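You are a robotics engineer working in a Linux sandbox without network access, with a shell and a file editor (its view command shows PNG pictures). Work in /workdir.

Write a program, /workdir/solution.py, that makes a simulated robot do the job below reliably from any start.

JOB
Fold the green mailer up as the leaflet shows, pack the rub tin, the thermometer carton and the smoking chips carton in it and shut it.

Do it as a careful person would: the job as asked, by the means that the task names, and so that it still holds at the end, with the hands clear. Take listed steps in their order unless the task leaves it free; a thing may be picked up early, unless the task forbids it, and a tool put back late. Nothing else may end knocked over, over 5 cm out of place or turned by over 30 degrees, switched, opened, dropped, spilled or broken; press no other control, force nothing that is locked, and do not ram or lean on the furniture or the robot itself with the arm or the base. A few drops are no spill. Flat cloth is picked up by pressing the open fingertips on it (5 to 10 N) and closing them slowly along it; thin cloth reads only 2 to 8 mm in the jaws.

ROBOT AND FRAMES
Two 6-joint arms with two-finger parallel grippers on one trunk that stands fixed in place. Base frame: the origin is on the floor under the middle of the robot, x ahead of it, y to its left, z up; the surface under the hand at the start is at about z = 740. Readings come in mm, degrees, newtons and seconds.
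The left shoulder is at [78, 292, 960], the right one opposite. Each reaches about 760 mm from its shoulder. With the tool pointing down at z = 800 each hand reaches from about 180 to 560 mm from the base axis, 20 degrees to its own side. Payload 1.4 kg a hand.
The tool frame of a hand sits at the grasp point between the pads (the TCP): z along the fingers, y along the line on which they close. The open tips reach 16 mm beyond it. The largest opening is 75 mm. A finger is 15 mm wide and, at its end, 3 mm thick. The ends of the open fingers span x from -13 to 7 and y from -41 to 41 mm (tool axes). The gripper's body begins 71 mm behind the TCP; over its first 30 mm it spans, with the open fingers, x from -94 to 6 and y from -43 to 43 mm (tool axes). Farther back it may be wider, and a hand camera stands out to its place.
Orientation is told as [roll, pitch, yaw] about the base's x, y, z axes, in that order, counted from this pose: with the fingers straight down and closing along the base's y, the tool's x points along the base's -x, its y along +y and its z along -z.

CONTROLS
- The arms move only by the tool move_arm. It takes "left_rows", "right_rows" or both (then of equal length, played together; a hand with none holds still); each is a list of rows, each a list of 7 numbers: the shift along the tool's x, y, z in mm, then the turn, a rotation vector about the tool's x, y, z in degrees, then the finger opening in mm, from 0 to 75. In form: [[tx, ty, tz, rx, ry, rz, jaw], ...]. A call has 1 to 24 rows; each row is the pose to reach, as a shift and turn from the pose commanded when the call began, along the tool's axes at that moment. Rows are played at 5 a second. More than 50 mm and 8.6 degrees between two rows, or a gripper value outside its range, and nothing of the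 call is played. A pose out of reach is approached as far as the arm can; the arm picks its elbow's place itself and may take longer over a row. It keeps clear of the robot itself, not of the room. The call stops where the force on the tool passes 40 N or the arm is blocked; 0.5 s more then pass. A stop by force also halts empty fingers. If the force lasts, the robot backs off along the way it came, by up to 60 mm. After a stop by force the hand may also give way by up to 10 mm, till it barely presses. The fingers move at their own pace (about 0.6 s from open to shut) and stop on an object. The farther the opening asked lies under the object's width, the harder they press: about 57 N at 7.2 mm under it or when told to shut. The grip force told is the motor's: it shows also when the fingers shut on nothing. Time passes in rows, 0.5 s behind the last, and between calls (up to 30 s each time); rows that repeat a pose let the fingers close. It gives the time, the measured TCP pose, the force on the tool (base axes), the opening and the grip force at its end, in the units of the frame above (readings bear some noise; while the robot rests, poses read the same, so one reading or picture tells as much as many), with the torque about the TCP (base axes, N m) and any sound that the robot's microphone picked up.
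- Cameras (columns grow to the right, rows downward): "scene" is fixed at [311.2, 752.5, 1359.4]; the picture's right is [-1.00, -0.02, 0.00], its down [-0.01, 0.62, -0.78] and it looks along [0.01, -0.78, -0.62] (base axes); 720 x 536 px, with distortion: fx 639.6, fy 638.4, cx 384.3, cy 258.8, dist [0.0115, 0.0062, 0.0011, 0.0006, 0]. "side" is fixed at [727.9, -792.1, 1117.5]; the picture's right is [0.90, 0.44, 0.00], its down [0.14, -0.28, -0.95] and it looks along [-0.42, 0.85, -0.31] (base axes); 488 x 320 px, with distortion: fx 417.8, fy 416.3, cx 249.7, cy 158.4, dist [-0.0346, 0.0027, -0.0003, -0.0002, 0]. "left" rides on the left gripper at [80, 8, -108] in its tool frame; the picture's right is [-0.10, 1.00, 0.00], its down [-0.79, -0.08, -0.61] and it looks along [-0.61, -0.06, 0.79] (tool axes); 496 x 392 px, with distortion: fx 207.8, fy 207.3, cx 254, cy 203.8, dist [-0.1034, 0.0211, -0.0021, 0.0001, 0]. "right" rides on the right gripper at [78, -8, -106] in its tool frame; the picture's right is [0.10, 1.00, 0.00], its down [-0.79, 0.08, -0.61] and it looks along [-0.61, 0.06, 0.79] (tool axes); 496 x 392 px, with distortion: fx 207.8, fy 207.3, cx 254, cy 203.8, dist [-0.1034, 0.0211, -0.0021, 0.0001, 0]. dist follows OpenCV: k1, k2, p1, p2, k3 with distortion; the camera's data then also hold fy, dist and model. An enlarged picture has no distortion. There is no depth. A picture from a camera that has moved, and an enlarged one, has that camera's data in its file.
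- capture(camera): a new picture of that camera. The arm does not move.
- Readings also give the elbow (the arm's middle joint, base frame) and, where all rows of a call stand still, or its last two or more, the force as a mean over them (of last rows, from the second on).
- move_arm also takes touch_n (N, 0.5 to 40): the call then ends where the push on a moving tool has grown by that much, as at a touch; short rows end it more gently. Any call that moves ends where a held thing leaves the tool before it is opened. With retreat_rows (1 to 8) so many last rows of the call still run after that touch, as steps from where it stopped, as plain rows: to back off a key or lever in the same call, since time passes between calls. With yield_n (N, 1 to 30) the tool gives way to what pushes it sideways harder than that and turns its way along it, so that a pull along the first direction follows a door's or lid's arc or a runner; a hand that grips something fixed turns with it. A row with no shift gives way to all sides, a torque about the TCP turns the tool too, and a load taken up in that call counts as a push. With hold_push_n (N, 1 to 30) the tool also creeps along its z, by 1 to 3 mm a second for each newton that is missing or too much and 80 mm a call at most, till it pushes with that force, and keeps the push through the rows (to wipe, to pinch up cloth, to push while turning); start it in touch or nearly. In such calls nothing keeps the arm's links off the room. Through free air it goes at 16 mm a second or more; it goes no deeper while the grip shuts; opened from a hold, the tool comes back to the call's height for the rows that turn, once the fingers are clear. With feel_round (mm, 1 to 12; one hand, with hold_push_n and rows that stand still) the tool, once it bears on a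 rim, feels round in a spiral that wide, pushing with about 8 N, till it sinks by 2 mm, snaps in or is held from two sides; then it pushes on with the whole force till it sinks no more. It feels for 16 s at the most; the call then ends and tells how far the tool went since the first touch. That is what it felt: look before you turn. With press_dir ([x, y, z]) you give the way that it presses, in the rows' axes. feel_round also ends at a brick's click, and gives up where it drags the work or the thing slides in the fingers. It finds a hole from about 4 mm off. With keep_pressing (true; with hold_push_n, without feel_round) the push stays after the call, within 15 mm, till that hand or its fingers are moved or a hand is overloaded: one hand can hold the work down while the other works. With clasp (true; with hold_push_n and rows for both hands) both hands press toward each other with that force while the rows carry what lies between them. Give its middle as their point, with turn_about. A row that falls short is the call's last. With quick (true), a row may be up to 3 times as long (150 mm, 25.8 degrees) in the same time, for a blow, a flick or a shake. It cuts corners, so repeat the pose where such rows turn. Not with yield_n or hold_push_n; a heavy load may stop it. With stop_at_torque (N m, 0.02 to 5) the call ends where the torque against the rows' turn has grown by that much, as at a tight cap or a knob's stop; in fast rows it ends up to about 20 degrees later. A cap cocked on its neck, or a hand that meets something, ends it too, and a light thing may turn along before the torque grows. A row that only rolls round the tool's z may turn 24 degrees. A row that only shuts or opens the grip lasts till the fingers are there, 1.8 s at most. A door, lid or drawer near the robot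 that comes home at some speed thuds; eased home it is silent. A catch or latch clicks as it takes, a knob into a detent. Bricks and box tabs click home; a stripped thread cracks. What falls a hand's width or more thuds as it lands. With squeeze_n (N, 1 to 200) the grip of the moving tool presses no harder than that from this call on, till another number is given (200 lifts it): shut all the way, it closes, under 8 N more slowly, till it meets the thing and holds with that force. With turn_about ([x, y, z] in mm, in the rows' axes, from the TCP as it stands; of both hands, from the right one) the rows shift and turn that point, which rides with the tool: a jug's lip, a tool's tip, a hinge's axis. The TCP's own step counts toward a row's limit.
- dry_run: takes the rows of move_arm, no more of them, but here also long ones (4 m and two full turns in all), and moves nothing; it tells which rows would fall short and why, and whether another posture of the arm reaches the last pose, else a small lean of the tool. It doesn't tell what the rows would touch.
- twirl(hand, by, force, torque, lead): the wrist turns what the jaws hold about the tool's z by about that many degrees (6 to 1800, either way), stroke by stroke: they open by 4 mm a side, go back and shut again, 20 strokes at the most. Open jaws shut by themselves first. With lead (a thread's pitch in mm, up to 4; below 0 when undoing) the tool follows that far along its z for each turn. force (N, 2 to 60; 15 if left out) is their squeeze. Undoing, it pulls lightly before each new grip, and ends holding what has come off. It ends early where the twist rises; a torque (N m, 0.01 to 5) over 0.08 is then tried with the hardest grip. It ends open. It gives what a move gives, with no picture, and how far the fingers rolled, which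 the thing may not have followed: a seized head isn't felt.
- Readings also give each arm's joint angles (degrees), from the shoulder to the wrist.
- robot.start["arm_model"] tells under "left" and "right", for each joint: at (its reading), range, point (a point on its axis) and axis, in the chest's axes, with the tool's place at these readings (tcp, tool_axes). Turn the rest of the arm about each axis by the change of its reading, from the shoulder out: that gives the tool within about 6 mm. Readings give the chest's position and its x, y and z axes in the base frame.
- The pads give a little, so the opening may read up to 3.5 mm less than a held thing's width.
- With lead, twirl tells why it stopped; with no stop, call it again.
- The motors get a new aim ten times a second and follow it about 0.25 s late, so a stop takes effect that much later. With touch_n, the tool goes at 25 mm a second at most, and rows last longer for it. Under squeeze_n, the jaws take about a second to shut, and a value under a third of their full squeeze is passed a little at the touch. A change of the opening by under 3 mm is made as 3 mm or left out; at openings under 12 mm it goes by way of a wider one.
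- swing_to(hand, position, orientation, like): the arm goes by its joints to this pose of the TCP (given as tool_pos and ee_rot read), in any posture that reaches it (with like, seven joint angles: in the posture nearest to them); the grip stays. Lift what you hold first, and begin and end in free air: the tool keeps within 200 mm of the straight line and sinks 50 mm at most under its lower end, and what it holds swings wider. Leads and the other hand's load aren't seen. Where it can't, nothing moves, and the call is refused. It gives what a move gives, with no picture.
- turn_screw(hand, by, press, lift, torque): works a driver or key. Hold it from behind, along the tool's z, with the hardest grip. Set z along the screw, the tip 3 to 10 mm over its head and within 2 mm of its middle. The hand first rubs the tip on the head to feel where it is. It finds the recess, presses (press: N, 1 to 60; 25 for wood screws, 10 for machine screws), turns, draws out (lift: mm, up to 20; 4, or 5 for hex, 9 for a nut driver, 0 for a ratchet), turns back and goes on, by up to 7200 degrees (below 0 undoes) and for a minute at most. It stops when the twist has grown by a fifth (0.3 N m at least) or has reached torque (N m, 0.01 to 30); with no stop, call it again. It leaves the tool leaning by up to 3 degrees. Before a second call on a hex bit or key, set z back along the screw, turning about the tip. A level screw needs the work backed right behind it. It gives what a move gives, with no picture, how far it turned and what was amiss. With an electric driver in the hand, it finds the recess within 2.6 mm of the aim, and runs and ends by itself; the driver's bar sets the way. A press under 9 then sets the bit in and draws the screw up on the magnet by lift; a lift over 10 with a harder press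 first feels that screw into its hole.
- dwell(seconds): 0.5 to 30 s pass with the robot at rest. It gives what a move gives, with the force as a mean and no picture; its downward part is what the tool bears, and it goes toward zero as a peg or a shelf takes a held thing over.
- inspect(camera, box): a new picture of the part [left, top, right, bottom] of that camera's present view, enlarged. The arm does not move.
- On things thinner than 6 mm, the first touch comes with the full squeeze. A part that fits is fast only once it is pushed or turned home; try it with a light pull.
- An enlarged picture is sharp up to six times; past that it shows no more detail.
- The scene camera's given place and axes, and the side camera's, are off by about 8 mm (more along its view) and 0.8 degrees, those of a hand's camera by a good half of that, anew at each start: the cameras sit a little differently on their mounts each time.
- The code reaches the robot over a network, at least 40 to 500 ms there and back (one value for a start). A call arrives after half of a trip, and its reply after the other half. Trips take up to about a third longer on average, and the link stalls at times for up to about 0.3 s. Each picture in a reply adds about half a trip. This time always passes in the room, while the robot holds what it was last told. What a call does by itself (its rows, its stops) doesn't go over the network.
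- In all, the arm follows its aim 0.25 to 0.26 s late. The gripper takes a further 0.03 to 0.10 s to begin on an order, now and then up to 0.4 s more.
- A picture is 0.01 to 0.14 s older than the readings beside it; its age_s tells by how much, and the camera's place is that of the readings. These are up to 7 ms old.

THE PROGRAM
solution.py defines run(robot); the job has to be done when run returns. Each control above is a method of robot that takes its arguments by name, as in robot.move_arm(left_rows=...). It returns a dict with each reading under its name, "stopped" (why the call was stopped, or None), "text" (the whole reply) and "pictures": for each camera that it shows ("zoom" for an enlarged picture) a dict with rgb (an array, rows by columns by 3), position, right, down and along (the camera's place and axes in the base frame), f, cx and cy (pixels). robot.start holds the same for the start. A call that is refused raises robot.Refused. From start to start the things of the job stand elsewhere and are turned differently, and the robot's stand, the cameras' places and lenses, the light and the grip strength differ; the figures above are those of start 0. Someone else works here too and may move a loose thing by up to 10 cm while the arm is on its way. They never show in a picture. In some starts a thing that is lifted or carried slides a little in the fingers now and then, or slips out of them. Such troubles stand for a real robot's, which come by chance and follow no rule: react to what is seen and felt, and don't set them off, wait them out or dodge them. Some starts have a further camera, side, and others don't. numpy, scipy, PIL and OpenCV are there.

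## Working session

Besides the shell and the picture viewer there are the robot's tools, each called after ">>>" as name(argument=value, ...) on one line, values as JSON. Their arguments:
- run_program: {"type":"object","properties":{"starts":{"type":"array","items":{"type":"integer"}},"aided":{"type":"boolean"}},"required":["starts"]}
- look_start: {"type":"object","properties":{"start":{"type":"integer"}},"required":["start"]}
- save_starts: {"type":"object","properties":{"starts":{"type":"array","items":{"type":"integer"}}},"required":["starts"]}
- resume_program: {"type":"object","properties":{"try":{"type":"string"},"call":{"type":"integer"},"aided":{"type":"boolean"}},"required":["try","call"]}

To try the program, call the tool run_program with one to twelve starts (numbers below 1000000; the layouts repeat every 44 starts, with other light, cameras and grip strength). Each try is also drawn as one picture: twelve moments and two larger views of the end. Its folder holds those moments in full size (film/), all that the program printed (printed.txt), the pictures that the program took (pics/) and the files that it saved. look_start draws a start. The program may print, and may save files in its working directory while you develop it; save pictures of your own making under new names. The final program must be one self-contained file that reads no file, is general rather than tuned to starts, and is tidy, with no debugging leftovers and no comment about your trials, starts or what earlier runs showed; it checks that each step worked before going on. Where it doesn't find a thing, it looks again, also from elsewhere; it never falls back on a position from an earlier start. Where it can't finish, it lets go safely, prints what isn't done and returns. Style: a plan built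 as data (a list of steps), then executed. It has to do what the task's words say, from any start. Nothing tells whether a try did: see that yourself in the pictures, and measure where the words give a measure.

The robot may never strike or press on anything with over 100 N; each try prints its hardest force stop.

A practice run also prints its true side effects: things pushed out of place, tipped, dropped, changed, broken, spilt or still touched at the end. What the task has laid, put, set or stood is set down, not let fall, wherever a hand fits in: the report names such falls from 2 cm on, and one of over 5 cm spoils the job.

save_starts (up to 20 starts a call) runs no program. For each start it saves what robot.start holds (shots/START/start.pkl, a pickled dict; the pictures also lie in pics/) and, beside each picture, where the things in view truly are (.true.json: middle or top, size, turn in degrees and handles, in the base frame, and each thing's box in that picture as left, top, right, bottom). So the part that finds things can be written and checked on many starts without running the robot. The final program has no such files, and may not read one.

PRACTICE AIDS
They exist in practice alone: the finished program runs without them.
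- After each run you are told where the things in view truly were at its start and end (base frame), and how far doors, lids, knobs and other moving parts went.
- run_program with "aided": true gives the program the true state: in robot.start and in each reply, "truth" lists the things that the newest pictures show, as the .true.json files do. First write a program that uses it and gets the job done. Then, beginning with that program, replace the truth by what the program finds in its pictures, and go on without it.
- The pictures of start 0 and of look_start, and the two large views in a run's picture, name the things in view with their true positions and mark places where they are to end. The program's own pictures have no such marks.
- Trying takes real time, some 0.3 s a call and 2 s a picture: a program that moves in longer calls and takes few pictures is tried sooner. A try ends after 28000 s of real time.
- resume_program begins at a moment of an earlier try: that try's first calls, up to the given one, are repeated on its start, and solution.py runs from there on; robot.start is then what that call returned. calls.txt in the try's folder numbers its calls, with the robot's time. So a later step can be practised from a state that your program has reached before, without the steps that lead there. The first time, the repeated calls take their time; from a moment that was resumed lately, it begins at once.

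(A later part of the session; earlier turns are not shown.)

```bash
cd /workdir && cat p/d_rig.py p/e_setup.py
```

```text
# ---------------------------------------------------------------- moving and looking

TIP = np.array([0.5, 0, 16.0])  # middle of the shut fingers' end, in the tool's frame
HEEL = np.array([6.5, 0, 16.0])  # its corner on the camera's side
UP = np.array([0, 0, 1.0])


@dataclass
class Way:
    """A pose of the tool in the box's frame, with the force that it is to give at its point `at`."""
    T: np.ndarray
    force: np.ndarray = field(default_factory=lambda: np.zeros(3))
    at: np.ndarray = field(default_factory=TIP.copy)
    jaw: Optional[float] = None

    def moved(self, *by):
        return replace(self, T=shifted(self.T, by))

    def pressing(self, newtons):
        return replace(self, force=-newtons * UP)

    def opened(self, jaw):
        return replace(self, jaw=jaw)


def placed(point, R, at=TIP):
    """The tool with these axes and its point `at` on the given point."""
    return Way(pose(np.asarray(point, float) - R @ at, R), at=at)


def aimed(heading, tilt, spin):
    """Tool axes: the fingers, spun about the vertical, tilt from straight down toward heading."""
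    c, s = cs(heading)
    return rot((s, -c, 0), tilt) @ rot("z", spin) @ DOWN


def leaning(to_x, to_y, spin):
    """Tool axes: the fingers, spun about the vertical, lean toward +X and then toward +Y."""
    return rot("x", to_y) @ rot("y", -to_x) @ rot("z", spin) @ DOWN


def for_hand(hand, ways):
    """Ways written for the right hand, as this hand takes them."""
    if isinstance(ways, list):
        return [for_hand(hand, way) for way in ways]
    if hand == "right":
        return ways
    box, tool = np.diag([-1.0, 1, 1]), np.diag([1.0, -1, 1])
    return Way(pose(box @ ways.T[:3, 3], box @ ways.T[:3, :3] @ tool), box @ ways.force, tool @ ways.at, ways.jaw)


class Rig:
    """The robot, with what is known about its errors, the mailer and the things."""

    def __init__(self, robot):
        self.robot, self.reply = robot, robot.start
        pictures = robot.start["pictures"]
        self.sag = {hand: USUAL_SAG for hand in HANDS}
        self.mount = {hand: inv(read_pose(self.reply, hand)) @ told_pose(pictures[hand]) for hand in HANDS}
        self.drift = {hand: np.zeros(3) for hand in HANDS}
        self.fixed = {name: told_pose(p) for name, p in pictures.items() if name not in HANDS}
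        self.fixed_slack = {name: (12, 1) for name in self.fixed}
        self.command = {hand: read_pose(self.reply, hand) for hand in HANDS}
        self.jaw = {hand: 75.0 for hand in HANDS}
        self.goal = {}
        self.box = on_table(400, 0, -90)
        self.angles = {}
        self.things = {}  # name: pose in the base frame
        self.packed = []
        self.free_to = None  # the x up to which the table is clear of the leaflet
        self.clicks = 0

    def tool(self, hand):
        """The tool's true pose in the base frame, as well as it is known."""
        return shifted(forward(hand, read_joints(self.reply, hand) + self.sag[hand]), self.drift[hand])

    def now(self, hand):
        return Way(inv(self.box) @ self.tool(hand))

    def width(self, hand):
        return self.reply[hand + "_width"]

    def from_base(self, way):
        return replace(way, T=inv(self.box) @ way.T, force=way.force @ self.box[:3, :3])

    def joints_for(self, hand, way):
        """The joint command for a way. The joints are soft, so a force is asked for by overshooting."""
        T = shifted(self.box @ way.T, -self.drift[hand])
        q = inverse(hand, T)
        if q is None:
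            return None
        point, force = apply(T, way.at), self.box[:3, :3] @ way.force
        torques = [np.cross(axis, point - origin) @ force / 1000 for origin, axis in chain(hand, q)[1]]
        return q + np.degrees(torques / STIFFNESS) - self.sag[hand]

    def rows_for(self, hand, ways, step, turn, jaw):
        start, opening, rows = self.command[hand], self.jaw[hand] if jaw is None else jaw, []
        for way in ways:
            q = self.joints_for(hand, way)
            if joint_room(q) < 1:
                raise Trouble(f"the {hand} arm does not reach {np.round((self.box @ way.T)[:3, 3])}")
            end, last_opening = forward(hand, q), opening if way.jaw is None else way.jaw
            distance, angle = apart(start, end)
            count = int(max(distance / step, angle / turn, np.abs(q - inverse(hand, start)).max() / 10)) + 1
            rows += [(between(start, end, t), opening + (last_opening - opening) * t)
                     for t in np.linspace(0, 1, count + 1)[1:]]
            start, opening = end, last_opening
        self.goal[hand] = ways[-1]
        return rows

    def move(self, left=None, right=None, step=35, turn=7.5, jaw=None, hold=0, carrying=False, **options):
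        """Takes the hands through their ways, and holds the last one for some rows."""
        paths = {hand: self.rows_for(hand, ways if isinstance(ways, list) else [ways], step, turn, jaw)
                 for hand, ways in (("left", left), ("right", right)) if ways is not None}
        length = max(map(len, paths.values())) + hold
        paths = {hand: rows + rows[-1:] * (length - len(rows)) for hand, rows in paths.items()}
        while paths:
            paths = self.play(paths, carrying, options)

    def play(self, paths, carrying, options):
        """Plays one call's worth of the paths and returns what is left of them."""
        rows = {}
        for hand, path in paths.items():
            steps = [(inv(self.command[hand]) @ T, jaw) for T, jaw in path[:24]]
            rows[hand + "_rows"] = [np.r_[T[:3, 3], rotvec(T[:3, :3]), np.clip(jaw, 0, 75)].tolist()
                                    for T, jaw in steps]
        self.reply = self.robot.move_arm(**rows, **options)
        lines = self.reply["text"].split("\n")
        self.clicks += any("click" in line for line in lines)
        for hand, path in paths.items():
            self.command[hand], self.jaw[hand] = path[:24][-1]
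        cut = self.reply["stopped"] or " ".join(line for line in lines if "out of reach" in line)
        if not cut:
            return {hand: path[24:] for hand, path in paths.items() if path[24:]}
        #D log("  STOP", cut[:200])
        wanted, self.command = self.command, {hand: read_pose(self.reply, hand) for hand in HANDS}
        if carrying or "left the tool" not in cut:
            raise Trouble(cut)
        # Card that slides off a finger ends the call, too: both hands take up their paths again.
        length = len(next(iter(paths.values())))
        done = min(length - 1, int(cut.split("row ")[1].split()[0]))
        paths = {hand: paths.get(hand, [(wanted[hand], self.jaw[hand])] * length)[done:] for hand in HANDS}
        count = int(max(np.max(np.divide(apart(self.command[hand], path[0][0]), (15, 7)))
                        for hand, path in paths.items())) + 1
        return {hand: [(between(self.command[hand], path[0][0], i / count), path[0][1])
                       for i in range(1, count)] + path for hand, path in paths.items()}

    def go(self, hand, ways, **options):
        self.move(**{hand: ways}, **options)

    def as_right(self, hand, ways, **options):
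        self.go(hand, for_hand(hand, ways), **options)

    def both(self, ways, **options):
        self.move(left=for_hand("left", ways), right=ways, **options)

    def exactly(self, hand, way, axes=(1, 1, 1)):
        """Goes to a way in free air, and takes out what the joints' friction leaves of it."""
        extra = np.zeros(3)
        for gain in (1, 0.7, 0.7, 0):
            self.go(hand, way.moved(*extra), hold=2)
            error = (apply(self.now(hand).T, way.at) - apply(way.T, way.at)) * axes
            if np.linalg.norm(error) < 1:
                break
            extra = np.clip(extra - gain * error, [-12, -12, -5], 12)

    def settle(self, hand):
        """In free air the tool rests where it is told to; if it doesn't, the count of its command is off."""
        measured = read_pose(self.reply, hand)
        distance, angle = apart(self.command[hand], measured)
        if distance > 4 or angle > 1.5:
            #D log("  settle", hand, round(distance, 1), round(angle, 1))
            self.command[hand] = measured

    def wait(self, seconds):
        self.reply = self.robot.dwell(seconds=seconds)

    def view(self, camera, pivot=TIP):
        reply = self.robot.capture(camera=camera)
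        picture = reply["pictures"][camera]
        if camera not in HANDS:
            return View(picture, self.fixed[camera], self.fixed_slack[camera], self.box[:3, 3], False)
        self.reply = {**self.reply, **reply}
        T = self.tool(camera)
        return View(picture, T @ self.mount[camera], (2.5, 0.8), apply(T, pivot), True)

    def look(self, *cameras, pivot=TIP, slack=(8, 3), guesses=({},), **free):
        """Measures the mailer's place and the creases named in free, which are known to within their spread.

        The fit starts from each of the guesses (angles that differ from the expected) and keeps the best.
        """
        self.drift.update({camera: np.zeros(3) for camera in cameras if camera in HANDS})
        views = [self.view(camera, pivot) for camera in cameras]

        def best_fit(views, box, slack):
            fits = [fit_mailer(views, box, {**self.angles, **guess}, free, slack) for guess in guesses]
            return max(fits, key=lambda fit: fit.score)

        fit = best_fit(views, self.box, slack)
        #D seen(self, cameras, views, fit, free)
        if not fit.sound:
            more = [camera for camera in (*self.fixed, *HANDS) if camera not in cameras]
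            cameras, views = [*cameras, *more], views + [self.view(camera) for camera in more]
            found = search_mailer(views, self.box, self.angles, 140, 30)
            fit = max(best_fit(views, self.box, slack), best_fit(views, found, (20, 6)), key=lambda f: f.score)
            #D seen(self, cameras, views, fit, free)
            if not fit.sound:
                raise Trouble("the mailer does not look as expected")
        self.box, self.angles = fit.box, fit.angles
        for camera, view, move in zip(cameras, views, fit.camera_moves):
            if camera in HANDS:
                self.drift[camera] = self.drift[camera] + apply(move, view.pivot) - view.pivot
        return fit


def from_shoulder(hand, point):
    """Distance and heading from the arm's first joint to a point of the base frame."""
    x, y = point[0] - 60, point[1] - 300 * HANDS[hand]
    return np.hypot(x, y), np.degrees(np.arctan2(y, x))


def reaching(rig, hand, point, tilt=0.0, turn=0.0, spin=0.0):
    """A way to a point of the base frame, tilted away from the shoulder as far as the reach needs."""
    heading = from_shoulder(hand, point)[1]
    for more in range(0, 45, 3):
        way = rig.from_base(placed(point, aimed(heading + turn * (1 - more / 60), tilt + more, heading + spin)))
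        if joint_room(rig.joints_for(hand, way)) > 6:
            break
    return way


def park(rig, *hands):
    """Beside the box, where the hands are out of each other's way and their cameras see it."""
    way = placed([185, -40, 150], leaning(-15, 0, 160), HEEL)
    rig.move(**{hand: for_hand(hand, way) for hand in hands}, hold=4)
    for hand in hands:
        rig.settle(hand)


def raise_hands(rig, *hands, tilt=0):
    """High over the table's sides, from where the cameras overlook it."""
    rig.move(**{hand: rig.from_base(placed([320 + 2 * tilt, 230 * HANDS[hand], TABLE + 250], aimed(0, tilt, 0)))
                for hand in hands}, hold=4, step=45)
    for hand in hands:
        rig.settle(hand)


def lift(rig, *hands, up=70):
    """Takes the force off and rises."""
    ways = {hand: rig.goal[hand].pressing(0).opened(None) for hand in hands}
    rig.move(**{hand: way.moved(0, 0, 8) for hand, way in ways.items()}, step=12)
    rig.move(**{hand: way.moved(0, 0, up) for hand, way in ways.items()})


def press(rig, newtons, **ways):
    """Comes down on the ways from above, and presses on them."""
    rig.move(**{hand: [way.moved(0, 0, 55), way.moved(0, 0, 4)] for hand, way in ways.items()}, hold=1)
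    rig.move(**{hand: way.pressing(4) for hand, way in ways.items()}, step=4)
    rig.move(**{hand: way.pressing(newtons) for hand, way in ways.items()}, step=10, hold=1)


def let_go(rig):
    """Takes the hands off whatever they touch, along the fingers and upward."""
    rig.command = {hand: read_pose(rig.reply, hand) for hand in HANDS}
    for hand in HANDS:
        here = rig.now(hand)
        back = here.moved(*(-50 * here.T[:3, 2]))
        for ways in ([here.opened(min(75, rig.width(hand) + 14))] * 3, [back], [back.moved(0, 0, 70)]):
            try:
                if here.T[2, 3] < 230:
                    rig.go(hand, ways, step=15)
            except (Trouble, rig.robot.Refused):
                continue


# ---------------------------------------------------------------- finding and calibrating

def find_blank(rig):
    """Finds the flat blank anywhere on the table."""
    for tilt in (0, 25):
        raise_hands(rig, *HANDS, tilt=tilt)
        views = [rig.view(camera) for camera in (*HANDS, "scene")]
        for view in views[:2]:
            view.slack, view.pivot = (8, 2.5), view.T[:3, 3]
        fit = fit_mailer(views, search_mailer(views, on_table(380, 0, 0), {}, 280, 180), {}, {}, (20, 6))
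        #D seen(rig, "all", views, fit, {})
        if fit.sound and fit.matched > 500:
            rig.box = fit.box
            return
    raise Trouble("the flat mailer is not in view")


def calibrate(rig):
    """Learns the arms' and the cameras' errors from pictures of the flat blank and of the fingertips."""
    middle = np.clip(apply(rig.box, BLANK_MIDDLE)[:2], [345, -90], [450, 90])
    sightings, views = [], {hand: [] for hand in HANDS}
    for ahead, aside, height, tilt, turn, spin in ((20, 130, 170, 15, 0, 0), (0, 100, 110, 30, -45, -30),
                                                   (10, 90, 100, 25, 45, 40), (-10, 120, 70, 10, 0, 0)):
        rig.move(**{hand: reaching(rig, hand, np.r_[middle + [ahead, s * aside], TABLE + height],
                                   tilt, s * turn, s * spin) for hand, s in HANDS.items()},
                 hold=3, step=45, jaw=75)
        for hand in HANDS:
            view = rig.view(hand)
            views[hand].append(view)
            camera = locate_camera(view, inv(rig.box) @ view.T)
            if camera is not None:
                sightings.append((hand, read_joints(rig.reply, hand), camera))
    if min(sum(s[0] == hand for s in sightings) for hand in HANDS) < 2:
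        raise Trouble("the hand cameras see too little of the blank")
    tips = np.array([[6.3, -39.1, 16], [6.3, 39.1, 16]])
    tip_pixels = {hand: fingertip_pixels(views[hand][0].project(tips, rig.mount[hand]),
                                         np.max([view.rgb.max(2) for view in views[hand]], 0).astype(np.float32))
                  for hand in HANDS}

    def unpack(x):
        arms = dict(zip(HANDS, x[3:].reshape(2, 12)))
        return (rig.box @ twist([x[0], x[1], 0, 0, 0, x[2]]), {h: USUAL_SAG + arms[h][:6] for h in HANDS},
                {h: rig.mount[h] @ twist(arms[h][6:]) for h in HANDS})

    def errors(x):
        box, sag, mount = unpack(x)
        out = [x[:3] / [6, 6, 0.8], x[3:] / np.tile([0.7, 1, 1.5, 2, 1.5, 2, 4, 4, 8, 0.45, 0.45, 0.45], 2)]
        out += [(views[h][0].project(tips, mount[h]) - tip_pixels[h]).ravel() / 0.4 for h in HANDS]
        for hand, q, camera in sightings:
            E = inv(forward(hand, q + sag[hand]) @ mount[hand]) @ box @ camera
            E = mount[hand] @ E @ inv(mount[hand])
            out += [E[:3, 3] / 0.9, rotvec(E[:3, :3]) / 0.3]
        return np.concatenate(out)

    fit = least_squares(errors, np.zeros(27), loss="soft_l1")
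    #D log("  cal", len(sightings), fit.x, "rms", round(np.std(fit.fun), 2), round(np.abs(fit.fun).max(), 1))
    if np.median(np.abs(fit.fun)) > 1.5:
        raise Trouble("the pictures of the blank do not agree")
    rig.box, rig.sag, rig.mount = unpack(fit.x)
    raise_hands(rig, *HANDS)
    for camera in rig.fixed:
        view = rig.view(camera)
        fit = fit_mailer([view], rig.box, {}, {}, (0.3, 0.1))
        #D seen(rig, camera, [view], fit, {})
        if fit.matched > 300:
            rig.fixed[camera], rig.fixed_slack[camera] = fit.camera_moves[0] @ view.T, (4, 0.7)


def overlook(rig, names):
    """Finds these things on the table, and returns the views taken for it."""
    views, best = [], {}
    for tilt in (0, 28, -12):
        raise_hands(rig, *HANDS, tilt=tilt)
        for view in [rig.view(camera) for camera in (*HANDS, *(rig.fixed if tilt <= 0 else ()))]:
            views.append(view)
            for name in names:
                found = find_thing(view, THINGS[name])
                if found and (name not in best or found[0] < best[name][0]):
                    best[name] = found
        if len(best) == len(names) and (tilt or rig.free_to):
            rig.things.update({name: found[1] for name, found in best.items()})
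            #D seen_things(rig, names)
            return views
    raise Trouble("not found: " + ", ".join(name for name in names if name not in best))


def survey(rig):
    """Finds the things, and how far the table is clear of the leaflet's stand."""
    distances = [leaflet_distance(view, rig.box) for view in overlook(rig, list(THINGS))]
    distances = [distance - 35 for distance in distances if distance is not None]
    rig.free_to = max(np.median(distances) if len(distances) > 2 else 0, apply(rig.box, BLANK_RIM)[:, 0].max() + 10)
    #D log("  leaflet", ints(distances), rig.free_to)
```

```bash
cd /workdir && cat p/f_fold.py p/h_plan.py p/z_dev.py
```

```text
# ---------------------------------------------------------------- bringing the mailer to its place

WORK_X = 430.0  # where both arms reach all round the box


def place_for(rig, depth):
    """The working place, or as near to it as leaves this depth between the box's middle and the leaflet."""
    return on_table(min(WORK_X, rig.free_to - depth), 0, -90)


def is_at(rig, goal, distance, angle):
    return all(np.less(apart(rig.box, goal), (distance, angle)))


def sliding_path(rig, goal):
    """Places of the blank from here to the goal, turning about its middle and keeping off the leaflet."""
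    start, end = apply(rig.box, BLANK_MIDDLE), apply(goal, BLANK_MIDDLE)
    turn = wrapped(yaw_of(goal) - yaw_of(rig.box))
    limit = max(rig.free_to - 15, *(apply(B, BLANK_RIM)[:, 0].max() for B in (rig.box, goal)))
    count = int(max(np.linalg.norm(end - start) / 14, abs(turn) / 4)) + 1
    path = []
    for t in np.linspace(0, 1, count + 1):
        B = pose(start + t * (end - start), rot("z", yaw_of(rig.box) + t * turn)) @ pose(-BLANK_MIDDLE, np.eye(3))
        path.append(shifted(B, [min(0, limit - apply(B, BLANK_RIM)[:, 0].max()), 0, 0]))
    return path


def sliding_tilt(hand, point):
    return np.clip((from_shoulder(hand, point)[0] - 400) / 5, 0, 35)


def choose_stroke(rig, path):
    """The two points of the blank that the hands can take farthest along the path, and how far that is."""
    if max(rig.angles.get("front", 0), rig.angles.get("back", 0)) > 5:
        spots = np.array([(s * x, 0, 5.0) for s in (-1, 1) for x in (185, 215)])
    else:
        outline = BLANK.astype(np.float32)
        spots = np.array([(x, y, 5.0) for x in np.arange(-210.0, 211, 35) for y in np.arange(-90.0, 270, 30)
                          if cv2.pointPolygonTest(outline, (x, y), True) > 18])
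    places = np.array([apply(B, spots) for B in path])
    fine = {hand: np.array([[p[0] > 285 + 1.3 * sliding_tilt(hand, p) and from_shoulder(hand, p)[0] < 585
                             and s * p[1] > -110 for p in points] for points in places])
            for hand, s in HANDS.items()}
    gap = places[:, :, None, 1] - places[:, None, :, 1]
    steps = np.cumprod(fine["left"][:, :, None] & fine["right"][:, None] & (gap > 150), 0).sum(0)
    off_middle = np.linalg.norm((spots[:, None] + spots) / 2 - BLANK_MIDDLE, axis=2)
    merit = 100 * steps + np.minimum(gap[0], 260) / 4 - off_middle / 4
    left, right = np.unravel_index(merit.argmax(), merit.shape)
    return {"left": places[:steps[left, right], left], "right": places[:steps[left, right], right]}


def slide(rig, depth):
    """Slides and turns the blank under a fingertip of each hand to its place for the next fold."""
    goal = place_for(rig, depth)
    for _ in range(12):
        rig.look(*HANDS, "scene", slack=(15, 5), **{name: 3 for name in ("front", "back") if name in rig.angles})
        if is_at(rig, goal, 13, 3.5):
            return
        path = sliding_path(rig, goal)
        tracks = choose_stroke(rig, path)
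        if len(tracks["left"]) < 2:
            raise Trouble("the hands do not reach the blank")
        ways = {}
        for hand, track in tracks.items():
            heading = np.diff(track, axis=0)
            friction = 3.3 * heading / np.linalg.norm(heading, axis=1, keepdims=True)
            ways[hand] = [rig.from_base(replace(
                placed(point, aimed(from_shoulder(hand, point)[1], sliding_tilt(hand, point), 0)), force=pull - 7 * UP))
                for point, pull in zip(track, [np.zeros(3), *friction])]
        rig.move(**{hand: way[0].pressing(0).moved(0, 0, 110) for hand, way in ways.items()}, jaw=0, squeeze_n=20)
        press(rig, 7, **{hand: way[0].pressing(0) for hand, way in ways.items()})
        rig.move(**ways, step=20, hold=2)
        #D trace(rig, f"slid {len(tracks['left'])}/{len(path)}", *HANDS)
        rig.move(**{hand: rig.now(hand).pressing(3) for hand in HANDS}, step=10)
        lift(rig, *HANDS, up=110)
        rig.move(**rig.goal, jaw=75, hold=3)
        rig.box = path[len(tracks["left"]) - 1]
    raise Trouble("the blank does not slide to its place")


# ---------------------------------------------------------------- the front and the back wall

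def hold_flat(rig):
    """The left hand holds the blank's left side down with both fingertips."""
    press(rig, 26, left=placed([-215, 0, 5], leaning(33, 0, 0), HEEL).opened(66))


def let_flat_go(rig):
    lift(rig, "left")
    park(rig, "left")


def follow_hold(rig, hand_before, box_before):
    """The blank goes where the soft arm that holds it gives way to."""
    hand = rig.tool("left")
    R = rot("z", 1.15 * rotvec(hand[:3, :3] @ hand_before[:3, :3].T)[2])
    x, y, _ = apply(hand, HEEL) + R @ (box_before[:3, 3] - apply(hand_before, HEEL))
    rig.box = pose([x, y, TABLE], R @ box_before[:3, :3])


def pinch_up(rig, wall, up_to):
    """Gives a flat wall its first bend.

    One fingertip presses on the card beside the crease, the other bears on the edge of the wall's ear,
    and the hand rolls over the first. Tells whether the ear stayed between the fingers.
    """
    s = 1 if wall == "back" else -1
    outer, inner = np.array([0.5, -37.5 * s, 16]), np.array([0.5, 39 * s, 16])

    def over(height):
        return placed([108, 122.5 * s, height], aimed(90 * s, -3, 180), outer)

    def rolled(tilt, newtons=30):
        return placed([108, 46.2 * s, 5.5], aimed(90 * s, tilt, 180), inner).pressing(newtons)

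    rig.go("right", [over(70), over(14)], jaw=75, hold=3)
    rig.look("right", pivot=outer, slack=(10, 3), **{wall: 2})
    rig.exactly("right", over(8), axes=(1, 1, 0))
    rig.go("right", [replace(rolled(-3, newtons), at=TIP) for newtons in (0, 4, 12)], step=4, hold=1)
    level = np.degrees(np.arcsin(s * rig.now("right").T[1, 2]))
    rig.go("right", rolled(level), step=10, hold=2)
    tilt = 0
    for tilts, jaw, squeeze in (((0, 0, 0), 50, 4), ((1, 2, 3, 4, 5), 50, 4), ((5, 5, 7, 9), 46, 8),
                                (range(12, 25, 3), 42, 9), (range(27, up_to + 1, 3), 38, 11)):
        rig.go("right", [rolled(level + t) for t in tilts], jaw=jaw, squeeze_n=squeeze, hold=1)
        tilt = tilts[-1]
        #D if tilt > 20 or rig.width("right") < 62: trace(rig, f"pinch {tilt}", "right")
        if rig.width("right") < 62:
            break
    held = rig.width("right") >= 62
    rig.go("right", rolled(level + tilt, 6), jaw=75, hold=1)
    rig.go("right", rolled(level + tilt, 0).moved(5, -12 * s, 25), step=15)
    rig.angles[wall] = max(rig.angles.get(wall, 0), 0.5 * (tilt - 18))
    return held


def behind_lid(angle, radius=195, x=52):
    """The shut fingers, reaching in from the right, behind the back wall and lid at this angle."""
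    heading, tilt, spin = keyed(angle, [(13, 155, 60, 75), (70, 162, 60, 90), (90, 165, 60, 110),
                                        (130, 171, 45, 150), (170, 178, 30, 178)])
    c, s = cs(angle)
    R = aimed(heading, tilt, spin)
    gap = 6 + 22 * max(0, -R[:, 2] @ [0, -s, c]) / abs(R[0, 2])
    return placed([x, 51.5 + radius * c + gap * s, max(7, 1.5 + radius * s - gap * c)], R)


def lid_elevation(rig):
    """The angle about the back crease at which the lid's flap is, sag included."""
    _, y, z = on_panel(rig.angles, "tuck", 0, 246.5)[0]
    return np.degrees(np.arctan2(z, y - 51.5))


def look_behind_lid(rig):
    elevation = lid_elevation(rig)
    rig.go("right", [placed([190, 110, 80 + elevation], aimed(160, 60, 75)),
                     behind_lid(max(10, elevation - 5), x=150)], jaw=0, squeeze_n=20, hold=3)
    back = rig.angles["back"]
    rig.look("right", "scene", guesses=({}, {"back": back - 8}, {"back": back + 8}), back=6, lid=3, tuck=2)


def swing_lid(rig, top):
    """Swings the back wall up by a finger behind the lid's flap."""
    before = rig.tool("left"), rig.box
    start = max(2.5, lid_elevation(rig) - 10)
    rig.go("right", [behind_lid(start + 3.5, x=105), behind_lid(start, x=100), behind_lid(start, x=60)], step=12)
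    angles = np.arange(top, start + 4, -7)[::-1]
    for part in np.array_split(angles, len(angles) // 7 + 1):
        rig.go("right", [behind_lid(a, x=np.interp(a, [10, 40], [60, 48])) for a in part], step=20, hold=1)
        follow_hold(rig, *before)
    #D trace(rig, "swung", "right")


def start_back_wall(rig):
    """Bends the back wall half way up, which takes the lid off the table."""
    park(rig, *HANDS)
    rig.look(*HANDS, guesses=({}, {"back": 15}, {"back": 50}), back=6, lid=2)
    hold_flat(rig)
    for _ in range(4):
        if lid_elevation(rig) < 5:
            pinch_up(rig, "back", 51)
            rig.go("right", placed([170, 40, 70], aimed(120, 48, 130)), step=15)
        look_behind_lid(rig)
        if lid_elevation(rig) >= 5:
            break
        park(rig, "right")
    else:
        raise Trouble("the back wall does not come off the table")
    swing_lid(rig, 120)
    rig.go("right", [behind_lid(a, x=48) for a in range(110, 45, -10)] + [behind_lid(48, x=175)], step=25)
    park(rig, "right")
    rig.angles["back"] = 55
    rig.look("right", "scene", guesses=({}, {"back": 40}, {"back": 20}), back=10, lid=4, tuck=2)
    if rig.angles["back"] < 35:
        raise Trouble("the back wall fell back")
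    let_flat_go(rig)


def start_front_wall(rig):
    """Bends the front wall so far that a finger can take its edge."""
    park(rig, *HANDS)
    rig.look(*HANDS, front=5, back=4, lid=2)
    hold_flat(rig)
    for _ in range(4):
        if rig.angles["front"] > 5.5:
            let_flat_go(rig)
            return
        pinch_up(rig, "front", 39)
        park(rig, "right")
        rig.look("right", front=5, back=2)
    raise Trouble("the front wall does not come off the table")


def bear_down(rig, s, newtons, seconds):
    """Overbends the back (s = 1) or front wall (s = -1) under the finger, since the crease springs back."""
    start = rig.now("right")
    origin = apply(start.T, HEEL)
    radius = np.hypot(s * origin[1] - 51.5, origin[2] - 1.5)
    for force in np.linspace(6, newtons, round(newtons / 3) - 1):
        _, y, z = apply(rig.now("right").T, HEEL)
        along, across = cs(min(158, np.degrees(np.arctan2(z - 1.5, s * y - 51.5)) + 4))
        push = np.array([0, -0.7 * s * across, along])
        point = [origin[0], s * (51.5 + radius * along), 1.5 + radius * across]
        rig.go("right", replace(placed(point, start.T[:3, :3], HEEL), force=force * push / np.linalg.norm(push)),
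               step=8, hold=1)
    if seconds > 0.5:
        rig.wait(seconds)
    #D trace(rig, f"bear {newtons} {seconds}", "right")
    rig.go("right", rig.now("right"), step=10)


def set_wall(rig, wall, overbend, newtons):
    """Overbends a wall, harder and longer each time, until it stands upright by itself."""
    park(rig, *HANDS)
    rig.look(*HANDS, "scene", guesses=({}, {wall: 50}, {wall: 80}), front=5, back=5, lid=3)
    if rig.angles[wall] > 84:
        return
    hold_flat(rig)
    ears = {f"{side}_{wall}_ear": 10 for side in HANDS}
    for more, seconds in ((0, 3), (2, 12), (5, 25), (8, 30)):
        overbend(rig, newtons + more, seconds)
        park(rig, "right")
        rig.angles.update({wall: 85}, **{ear: -15 for ear in ears})
        rig.look("right", "scene", guesses=({}, {wall: 70}, {wall: 50}), lid=4, **{"front": 3, "back": 3, wall: 8}, **ears)
        if rig.angles[wall] > 84:
            break
    let_flat_go(rig)
    if rig.angles[wall] < 80:
        raise Trouble(f"the {wall} wall does not stay up")


def overbend_back(rig, newtons, seconds):
    look_behind_lid(rig)
    swing_lid(rig, 130)
    rig.go("right", [behind_lid(128, 160, 48), behind_lid(130, 125, 45), behind_lid(135, 80, 40)], step=15, hold=1)
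    bear_down(rig, 1, newtons, seconds)
    rig.go("right", [behind_lid(a, 90, 45) for a in (140, 125, 110)]
           + [behind_lid(100, 150), behind_lid(90), behind_lid(75), behind_lid(75, x=175)], step=25)


def before_front(angle, push=0.0, beyond=0.0):
    """The fingers on the front wall's edge, and from 65 degrees on against its face."""
    c, s = cs(angle)
    outward, normal = np.array([0, -c, s]), np.array([0, s, c])
    over = np.clip((angle - 65) / 15, 0, 1)
    way = placed(np.array([-10, -51.5, 1.5]) + (71.5 - 8 * over + beyond) * outward - 1.5 * normal,
                 leaning(-28, np.interp(angle, [10, 90], [22, 15]), 180), np.array([3, -3.8, 11 + 6 * over]))
    return replace(way, force=push * normal - np.interp(angle, [15, 60], [2.5, 0]) * outward)


def overbend_front(rig, newtons, seconds):
    def clear_of_edge():
        front = rig.angles["front"]
        start = max(7, front) if front < 35 else front - 20
        return start, before_front(start, beyond=8).pressing(0)

    way = clear_of_edge()[1]
    rig.go("right", [way.moved(40, -10, 90), way.moved(0, -5, 20)], jaw=0, squeeze_n=20, hold=3)
    rig.look("right", front=2, back=3)
    start, way = clear_of_edge()
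    rig.exactly("right", way)
    rig.go("right", before_front(start), step=5, hold=1)
    rig.go("right", [before_front(a, min(1 + 0.14 * (a - start), np.interp(a, [50, 90], [4.5, 3])))
                     for a in (*np.arange(start + 4, 50, 4), *np.arange(130, max(50, start), -8)[::-1])], step=10, hold=1)
    bear_down(rig, -1, newtons, seconds)
    rig.go("right", [before_front(a).pressing(0) for a in np.linspace(135, 70, 6)], step=15)
    rig.go("right", placed([60, -85, 120], leaning(-28, 15, 180), HEEL))


# ---------------------------------------------------------------- the ears and the side walls

def grip(rig, hand, way, approach, squeeze):
    """Comes in with the fingers apart and shuts them on the card. Ways are the right hand's."""
    rig.as_right(hand, [way.moved(*approach), way], jaw=40, hold=1)
    rig.as_right(hand, way, jaw=0, squeeze_n=squeeze, hold=3)


def on_front_wall(angle):
    point = on_panel({"front": angle}, "front", 50, -98, 1.5)[0]
    return placed(point, leaning(-30, 90 - angle, 180))


def clamp_front(rig, hand, newtons):
    """Grips the front wall upright, brings the box to the working place by it, and holds it down."""
    grip(rig, hand, on_front_wall(rig.angles["front"]), (0, 0, 60), 25)
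    upright = on_front_wall(88)
    rig.as_right(hand, upright, step=6)
    rig.angles["front"] = 88
    if not is_at(rig, place_for(rig, 0), 8, 2.5):
        rig.box = place_for(rig, 0)
        rig.as_right(hand, upright, step=10, turn=3, hold=2)
    rig.as_right(hand, upright.pressing(newtons), step=6, hold=1)


def clamp_back_ear(rig, hand):
    """Grips the folded back ear so that the back wall is upright, and holds the box down."""
    def on_ear(back):
        point = on_panel({"back": back, "right_back_ear": 90}, "right_back_ear", 114, 77.5)[0]
        way = placed(point, leaning(0, back - 45, 90))
        return replace(way, at=apply(inv(way.T), [90, 45, 0]))

    grip(rig, hand, on_ear(rig.angles["back"]), (0, -37, 75), 30)
    rig.as_right(hand, [on_ear(88), on_ear(88).pressing(12)], step=6, hold=1)
    rig.angles["back"] = 88


def unclamp(rig, hand):
    here = rig.now(hand)
    rig.go(hand, [rig.goal[hand].pressing(0)], step=8)
    rig.go(hand, rig.goal[hand], jaw=30, hold=2)
    rig.go(hand, rig.goal[hand].moved(*(-45 * here.T[:3, 2] + 35 * UP)))
    park(rig, hand)


def centre_box(rig):
    """Brings the box back to the working place if it has wandered off."""
    if not is_at(rig, place_for(rig, 0), 18, 5):
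        clamp_front(rig, "right", 0)
        unclamp(rig, "right")
        rig.look(*HANDS, front=3, back=3, lid=3)


def against_ear(wall, wall_angle, angle, push=0.0, gap=0.0, radius=38):
    """The shut fingers low on the outer face of a right ear."""
    if wall == "back":
        y = 51.5 + np.interp(angle, [0, 60, 140], [22, 23, 22])
        R = aimed(*keyed(angle, [(0, 178, 58, 100), (70, 165, 57, 80), (170, 130, 56, 48)]))
        downward = push * np.interp(angle, [30, 90], [0, 0.5])
    else:
        y, downward = -69.5, 0
        R = aimed(*keyed(angle, [(0, 120, 32, 18), (70, 150, 26, 18), (170, 200, 20, 18)]))
    ear = f"right_{wall}_ear"
    point, normal = on_panel({wall: wall_angle, ear: angle}, ear, 90 + radius, y)
    facing = np.tanh(3 * normal @ R)
    way = placed(point - gap * normal, R, np.array([0.5 + 6 * facing[0], 3.3 * facing[1], 17.5]))
    return replace(way, force=push * normal - downward * UP)


def push_ear(rig, hand, wall):
    """Pushes an ear round nearly flat onto its wall; it springs back to a right angle."""
    ear, wall_angle = f"{hand}_{wall}_ear", rig.angles[wall]
    start = rig.angles[ear] - (0 if rig.angles[ear] < 10 else 10)

    def at(angle, **options):
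        return against_ear(wall, np.interp(angle, [0, 60], [wall_angle, max(wall_angle, 88)]), angle, **options)

    if wall == "back":
        before = [placed([200, 20, 90], aimed(165, 45, 85)), at(min(start, 0), gap=18, radius=80).moved(0, 0, 10)]
        after = placed([160, 5, 40], aimed(165, 55, 80))
    else:
        before = [placed([170, -50, 100], aimed(150, 25, 30)), at(min(start, 0), gap=18).moved(0, 0, 55)]
        after = at(62, gap=3).moved(0, 0, 70)
    rig.as_right(hand, before + [at(min(start, 0), gap=18)], jaw=0, squeeze_n=20, hold=1)
    rig.as_right(hand, [at(a, push=np.interp(a, [100, 150], [2.3, 3]) * (a >= start))
                        for a in np.arange(168, min(start, 0) - 5, -10)[::-1]], step=10, hold=2)
    #D trace(rig, "ear", hand)
    rig.as_right(hand, [at(a) for a in np.linspace(168, 70, 7)], step=15)
    rig.as_right(hand, after)
    rig.angles[ear] = 86


def fold_ears(rig, hand):
    """Folds in both ears of one side while the other hand holds the front wall."""
    holder = OTHER[hand]
    park(rig, *HANDS)
    rig.look(*HANDS, front=4, back=4, lid=3)
    clamp_front(rig, holder, 18)
    ears = {wall: f"{hand}_{wall}_ear" for wall in ("back", "front")}
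    for _ in range(4):
        guesses = [{}] + [{ear: angle} for ear in ears.values() for angle in (-15, 35)]
        rig.look(hand, guesses=guesses, back=5, lid=3, **{ear: 10 for ear in ears.values()})
        open_ears = [wall for wall, ear in ears.items() if rig.angles[ear] < 68]
        if not open_ears:
            unclamp(rig, holder)
            return
        for wall in open_ears:
            push_ear(rig, hand, wall)
        park(rig, hand)
    raise Trouble(f"the {hand} ears do not stay in")


# stage: outer wall's angle, inner wall's bend, place of the finger on it, the hand's two leans, opening
ROLL = [(0, 5, 4, 49, 60, 0, 0), (1, 16, 12, 49, 58, 0, 0), (2, 35, 15, 49, 52, 5, 0),
        (3, 60, 15, 48, 42, 12, 0), (4, 86, 17, 48, 32, 20, 40), (5, 90, 52, 48, 24, 26, 72),
        (6, 90, 92, 49, 16, 28, 0), (7, 90, 120, 51, 7, 28, 0), (8, 90, 145, 53, 0, 28, 0),
        (9, 90, 165, 55, -5, 28, 0), (10, 90, 180, 57, -7, 28, 0)]


def rolling(stage):
    """The leading finger carries the inner wall up and over; the trailing one then backs the outer wall."""
    outer, bend, radius, tilt, lean, jaw = keyed(stage, ROLL)

    def direction(angle):
        return np.array([cs(angle)[0], 0, cs(angle)[1]])

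    along, normal = direction(outer + bend), direction(outer + bend + 90)
    point = np.array([93.2, 0, 1.5]) + 71.1 * direction(outer) + 7 * direction(outer + bend / 3) + radius * along
    point -= normal * (1.5 + (69.3 - radius) * np.tan(np.radians(max(0, 90 - tilt - outer - bend))))
    if stage > 5:
        span = 94.7 + np.interp(stage, [5, 6, 7], [30, 4, -2]) - point[0]
        c, s = cs(tilt)
        jaw = min(72, span / c if tilt > 0 else span * c - (72 - point[2]) * s)
    R = rot("y", tilt) @ leaning(0, lean, 90)
    at = np.array([np.interp(stage, [1, 4], [0.5, 5]), jaw / 2 + 1.7 + 1.7 * np.tanh(3 * normal @ R[:, 1]), 17.5])
    if stage <= 6:
        force = np.interp(stage, [3, 5], [1.6, 2.5]) * normal + np.interp(stage, [2, 3, 5, 6], [-1.5, 0, 0, 1]) * along
    else:
        force = np.array([np.interp(stage, [6, 8], [-1, 0]), 0, -3.5])
    return replace(placed(point, R, at), force=force, jaw=jaw)


def get_under_side(rig, hand, held_y):
    """The holding hand tips the box, so that this hand's fingers can slide under the flat side."""
    holder = OTHER[hand]
    edge = np.array([-93.0 * HANDS[holder], 0, 0])
    level = replace(rig.now(holder), T=rig.goal[holder].T)

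    def tipped(angle):
        return replace(level, T=turned(rot("y", -angle * HANDS[holder]), edge) @ level.T)

    def flat_hand(x, z):
        return placed([x, 0, z], leaning(-60, 0, 90))

    rig.go(holder, [level, tipped(4.5), tipped(9)], step=8)
    rig.as_right(hand, [flat_hand(275, 90), flat_hand(265, 12)], jaw=0, squeeze_n=40, hold=1)
    #D trace(rig, "tipped", hand)
    rig.as_right(hand, flat_hand(220, 9), step=15, hold=1)
    held = replace(level, at=apply(inv(level.T), edge + [0, held_y, 0]))
    rig.go(holder, [tipped(4.5), level, held.pressing(14)], step=8, hold=1)


def roll_side(rig, hand):
    """Raises a side's outer wall and rolls its inner wall over the ears, till the tab sits in its slot."""
    holder = OTHER[hand]
    outer, ridge, inner = (f"{hand}_{part}" for part in ("outer", "ridge", "inner"))
    done = {outer: 90, ridge: 82, inner: 98}
    half_done = [{outer: 45, ridge: 10, inner: 10}, {outer: 50, ridge: 45, inner: 45}, {outer: 70, ridge: 60, inner: 50}]

    def is_rolled(*cameras):
        rig.look(*cameras, guesses=[{}, done, dict.fromkeys(done, 0), *half_done],
                 front=4, back=4, lid=3, **dict.fromkeys(done, 8))
        return abs(rig.angles[outer] - 90) < 8 and rig.angles[ridge] + rig.angles[inner] > 150

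    park(rig, *HANDS)
    if is_rolled(*HANDS):
        rig.angles.update(done)
        return
    first = rig.angles.get(f"{holder}_outer", 0) < 45
    if first:
        clamp_back_ear(rig, holder)
    else:
        clamp_front(rig, holder, 14)
    rig.look(hand, slack=(6, 3), front=2, back=2, **dict.fromkeys(done, 2))
    get_under_side(rig, hand, 45 if first else -50)
    for start, end in ((1, 12), (13, 21), (22, 30)):
        rig.as_right(hand, [rolling(third / 3) for third in range(start, end + 1)], step=14, hold=1)
        #D trace(rig, f"roll {end // 3}", hand)
    over = rolling(10).pressing(0).opened(None)
    rig.as_right(hand, over, jaw=0, squeeze_n=8, hold=3)
    rig.as_right(hand, over.pressing(8), step=5, hold=1)
    #D trace(rig, "squeezed", hand)
    rig.as_right(hand, over, jaw=40, hold=2)
    rig.as_right(hand, over.moved(0, -30, 90))
    park(rig, hand)
    unclamp(rig, holder)
    if not is_rolled(*HANDS):
        raise Trouble(f"the {hand} side did not lock")
    rig.angles.update(done)


# ---------------------------------------------------------------- the plan

@dataclass
class Step:
    """A part of the job. It checks its own work, and raises Trouble if that is not right."""
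    name: str
    action: Callable
    arguments: tuple = ()
    tries: int = 3


PLAN = [
    Step("find the mailer", find_blank),
    Step("calibrate the arms", calibrate),
    Step("find the things", survey),
    Step("bring the blank before the robot", slide, (315,)),
    Step("start the back wall", start_back_wall),
    Step("slide the blank on", slide, (245,)),
    Step("start the front wall", start_front_wall),
    Step("stand the back wall up", set_wall, ("back", overbend_back, 15)),
    Step("slide the blank to the working place", slide, (0,)),
    Step("stand the front wall up", set_wall, ("front", overbend_front, 21)),
    Step("fold the right ears in", fold_ears, ("right",)),
    Step("fold the left ears in", fold_ears, ("left",)),
    Step("roll the right side over", roll_side, ("right",)),
    Step("roll the left side over", roll_side, ("left",)),
    Step("bend the lid's flap", bend_tuck),
    Step("start the lid's wings", start_wings),
    Step("fold the lid's wings", finish_wings),
    Step("shut the lid", shut_lid),
]


def carry_out(rig, step):
    """Tries a step until it has worked; returns the last trouble if it never did."""
    trouble = None
    for _ in range(step.tries):
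        try:
            #D begin(rig, step)
            step.action(rig, *step.arguments)
            return None
        except (Trouble, rig.robot.Refused) as error:
            trouble = error
            #D log("  TROUBLE", str(error)[:200], tell(rig))
            let_go(rig)
    return trouble


def run(robot):
    rig = Rig(robot)
    for number, step in enumerate(PLAN):
        trouble = carry_out(rig, step)
        if trouble is not None:
            print(f"Could not {step.name}: {trouble}.")
            print("Not done: " + "; ".join(left.name for left in PLAN[number:]) + ".")
            return
    print("The mailer is folded, packed and shut.")


# ================= development only
import pickle, base64, re, time, traceback
np.set_printoptions(precision=1, suppress=True, linewidth=250)
LOG = open('log.txt', 'a'); TRUTH = {}; SHOWN = {}
def log(*a): print(re.sub(r'\[ +', '[', re.sub(r'(?<=\S)  +', ' ', ' '.join(map(str, a)))), file=LOG, flush=True)
SHORT = {'front': 'fw', 'back': 'bw', 'lid': 'l', 'tuck': 'tf'}
for _s in HANDS: SHORT.update({f'{_s}_{a}': _s[0] + b for a, b in dict(front_ear='fe', back_ear='be', wing='lw', outer='ow', ridge='wt', inner='iw').items()})
class Spy:
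    def __init__(s, robot): s.r = robot; s.start = robot.start; s.Refused = robot.Refused; s.t = 0; s.note(robot.start)
    def note(s, r):
        th = r.get('truth', []); th = th['things'] if isinstance(th, dict) else th; s.t = r.get('time', s.t)
        for t in th:
            if 'now' in t: TRUTH[''.join(w[0] for w in t['name'].split()[2:])] = t['now']
            else: TRUTH[t['name']] = t
        for l in r.get('text', '').split('\n'):
            if any(t in l for t in ('click', 'thud', 'sound', 'heard')): log('   >>', l[:100])
        return r
    def __getattr__(s, n): return lambda **k: s.note(getattr(s.r, n)(**k))
def tell(rig=None, every=False):
    A = {n: v for n, v in TRUTH.items() if not isinstance(v, dict)}; m = TRUTH.get('green mailer')
    if m: A = dict(x=m['centre'][0], y=m['centre'][1], yaw=m['yaw'], tilt=m['tilt'], **A)
    o = [n for n in A if abs(A[n] - (0 if every else SHOWN.get(n, 0))) > 1.5]; SHOWN.update({n: A[n] for n in o})
    for n in THINGS:
        t = TRUTH.get(n)
        if t:
            v = [*map(int, t['centre']), int(t['yaw']), int(t['tilt'])]
            if np.abs(np.subtract(v, SHOWN.get(n, 0))).max() > 2.5: SHOWN[n] = v; A[n[:3]] = v; o.append(n[:3])
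    return '{' + ' '.join(f'{n}={A[n]:.0f}' if np.ndim(A[n]) == 0 else f'{n}={",".join(map(str, A[n]))}' for n in o) + '}'
def ints(v): return ','.join(str(int(round(x))) for x in v)
def trace(rig, label, *hands):
    o = ''
    for h in hands:
        w = rig.goal[h]; p = apply(rig.now(h).T, w.at); F = np.array(rig.reply.get(h + '_mean force', rig.reply[h + '_wrist_force'])) @ rig.box[:3, :3]
        o += f" {h[0]} {ints(p)} e {ints(p - apply(w.T, w.at))} F {ints(F)} w{rig.width(h):.0f}"
    log('  ' + label + o, tell())
def seen(rig, cameras, views, fit, free):
    m = TRUTH.get('green mailer'); e = ''
    if m: e = ints([*(fit.box[:2, 3] - m['centre'][:2]), wrapped(yaw_of(fit.box) - m['yaw'])])
    A = ' '.join(f"{SHORT[n]}={fit.angles[n]:.0f}" + (f"!{TRUTH[SHORT[n]]:.0f}" if abs(TRUTH.get(SHORT[n], fit.angles[n]) - fit.angles[n]) > 3.5 else '') for n in free)
    D = ' '.join(ints(apply(D, v.pivot) - v.pivot) for D, v in zip(fit.camera_moves, views))
    log('  look', ''.join(c[0] for c in cameras) if not isinstance(cameras, str) else cameras, f"{fit.matched}/{fit.missed} e {e} d {D} {A}", tell())
def seen_things(rig, names):
    log('  things', *[f"{n[:3]} {ints([*(rig.things[n][:2, 3] - TRUTH[n]['centre'][:2]), wrapped(yaw_of(rig.things[n]) - TRUTH[n]['yaw'], 180)])}" for n in names if n in TRUTH])
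def begin(rig, step):
    k = PLAN.index(step); st = {n: v for n, v in rig.__dict__.items() if n not in ('robot', 'reply', 'goal')}
    st['goal'] = {h: dict(w.__dict__) for h, w in rig.goal.items()}; st['step'] = k
    import os
    name = f'step{k}'
    while os.path.exists(name + '.pkl'): name += 'r'
    pickle.dump(st, open(name + '.pkl', 'wb')); log(f'## {name[4:]} {step.name} t={rig.robot.t}', tell())
STATE = None; UNTIL = 99
def run(robot):
    rig = Rig.__new__(Rig); spy = Spy(robot); first = 0
    if STATE:
        st = pickle.loads(base64.b64decode(STATE)); first = st.pop('step'); rig.__dict__.update(st); rig.goal = {h: Way(**w) for h, w in st['goal'].items()}; rig.robot = spy; rig.reply = robot.start
    else: rig.__init__(spy)
    try:
        for step in PLAN[first:UNTIL + 1]:
            if carry_out(rig, step) is not None: log('FAILED', step.name, tell(every=True)); return
        if UNTIL + 1 < len(PLAN): begin(rig, PLAN[UNTIL + 1])
        log('END', spy.t, tell(every=True))
    except Exception: log('CRASH', traceback.format_exc()[-900:])
```

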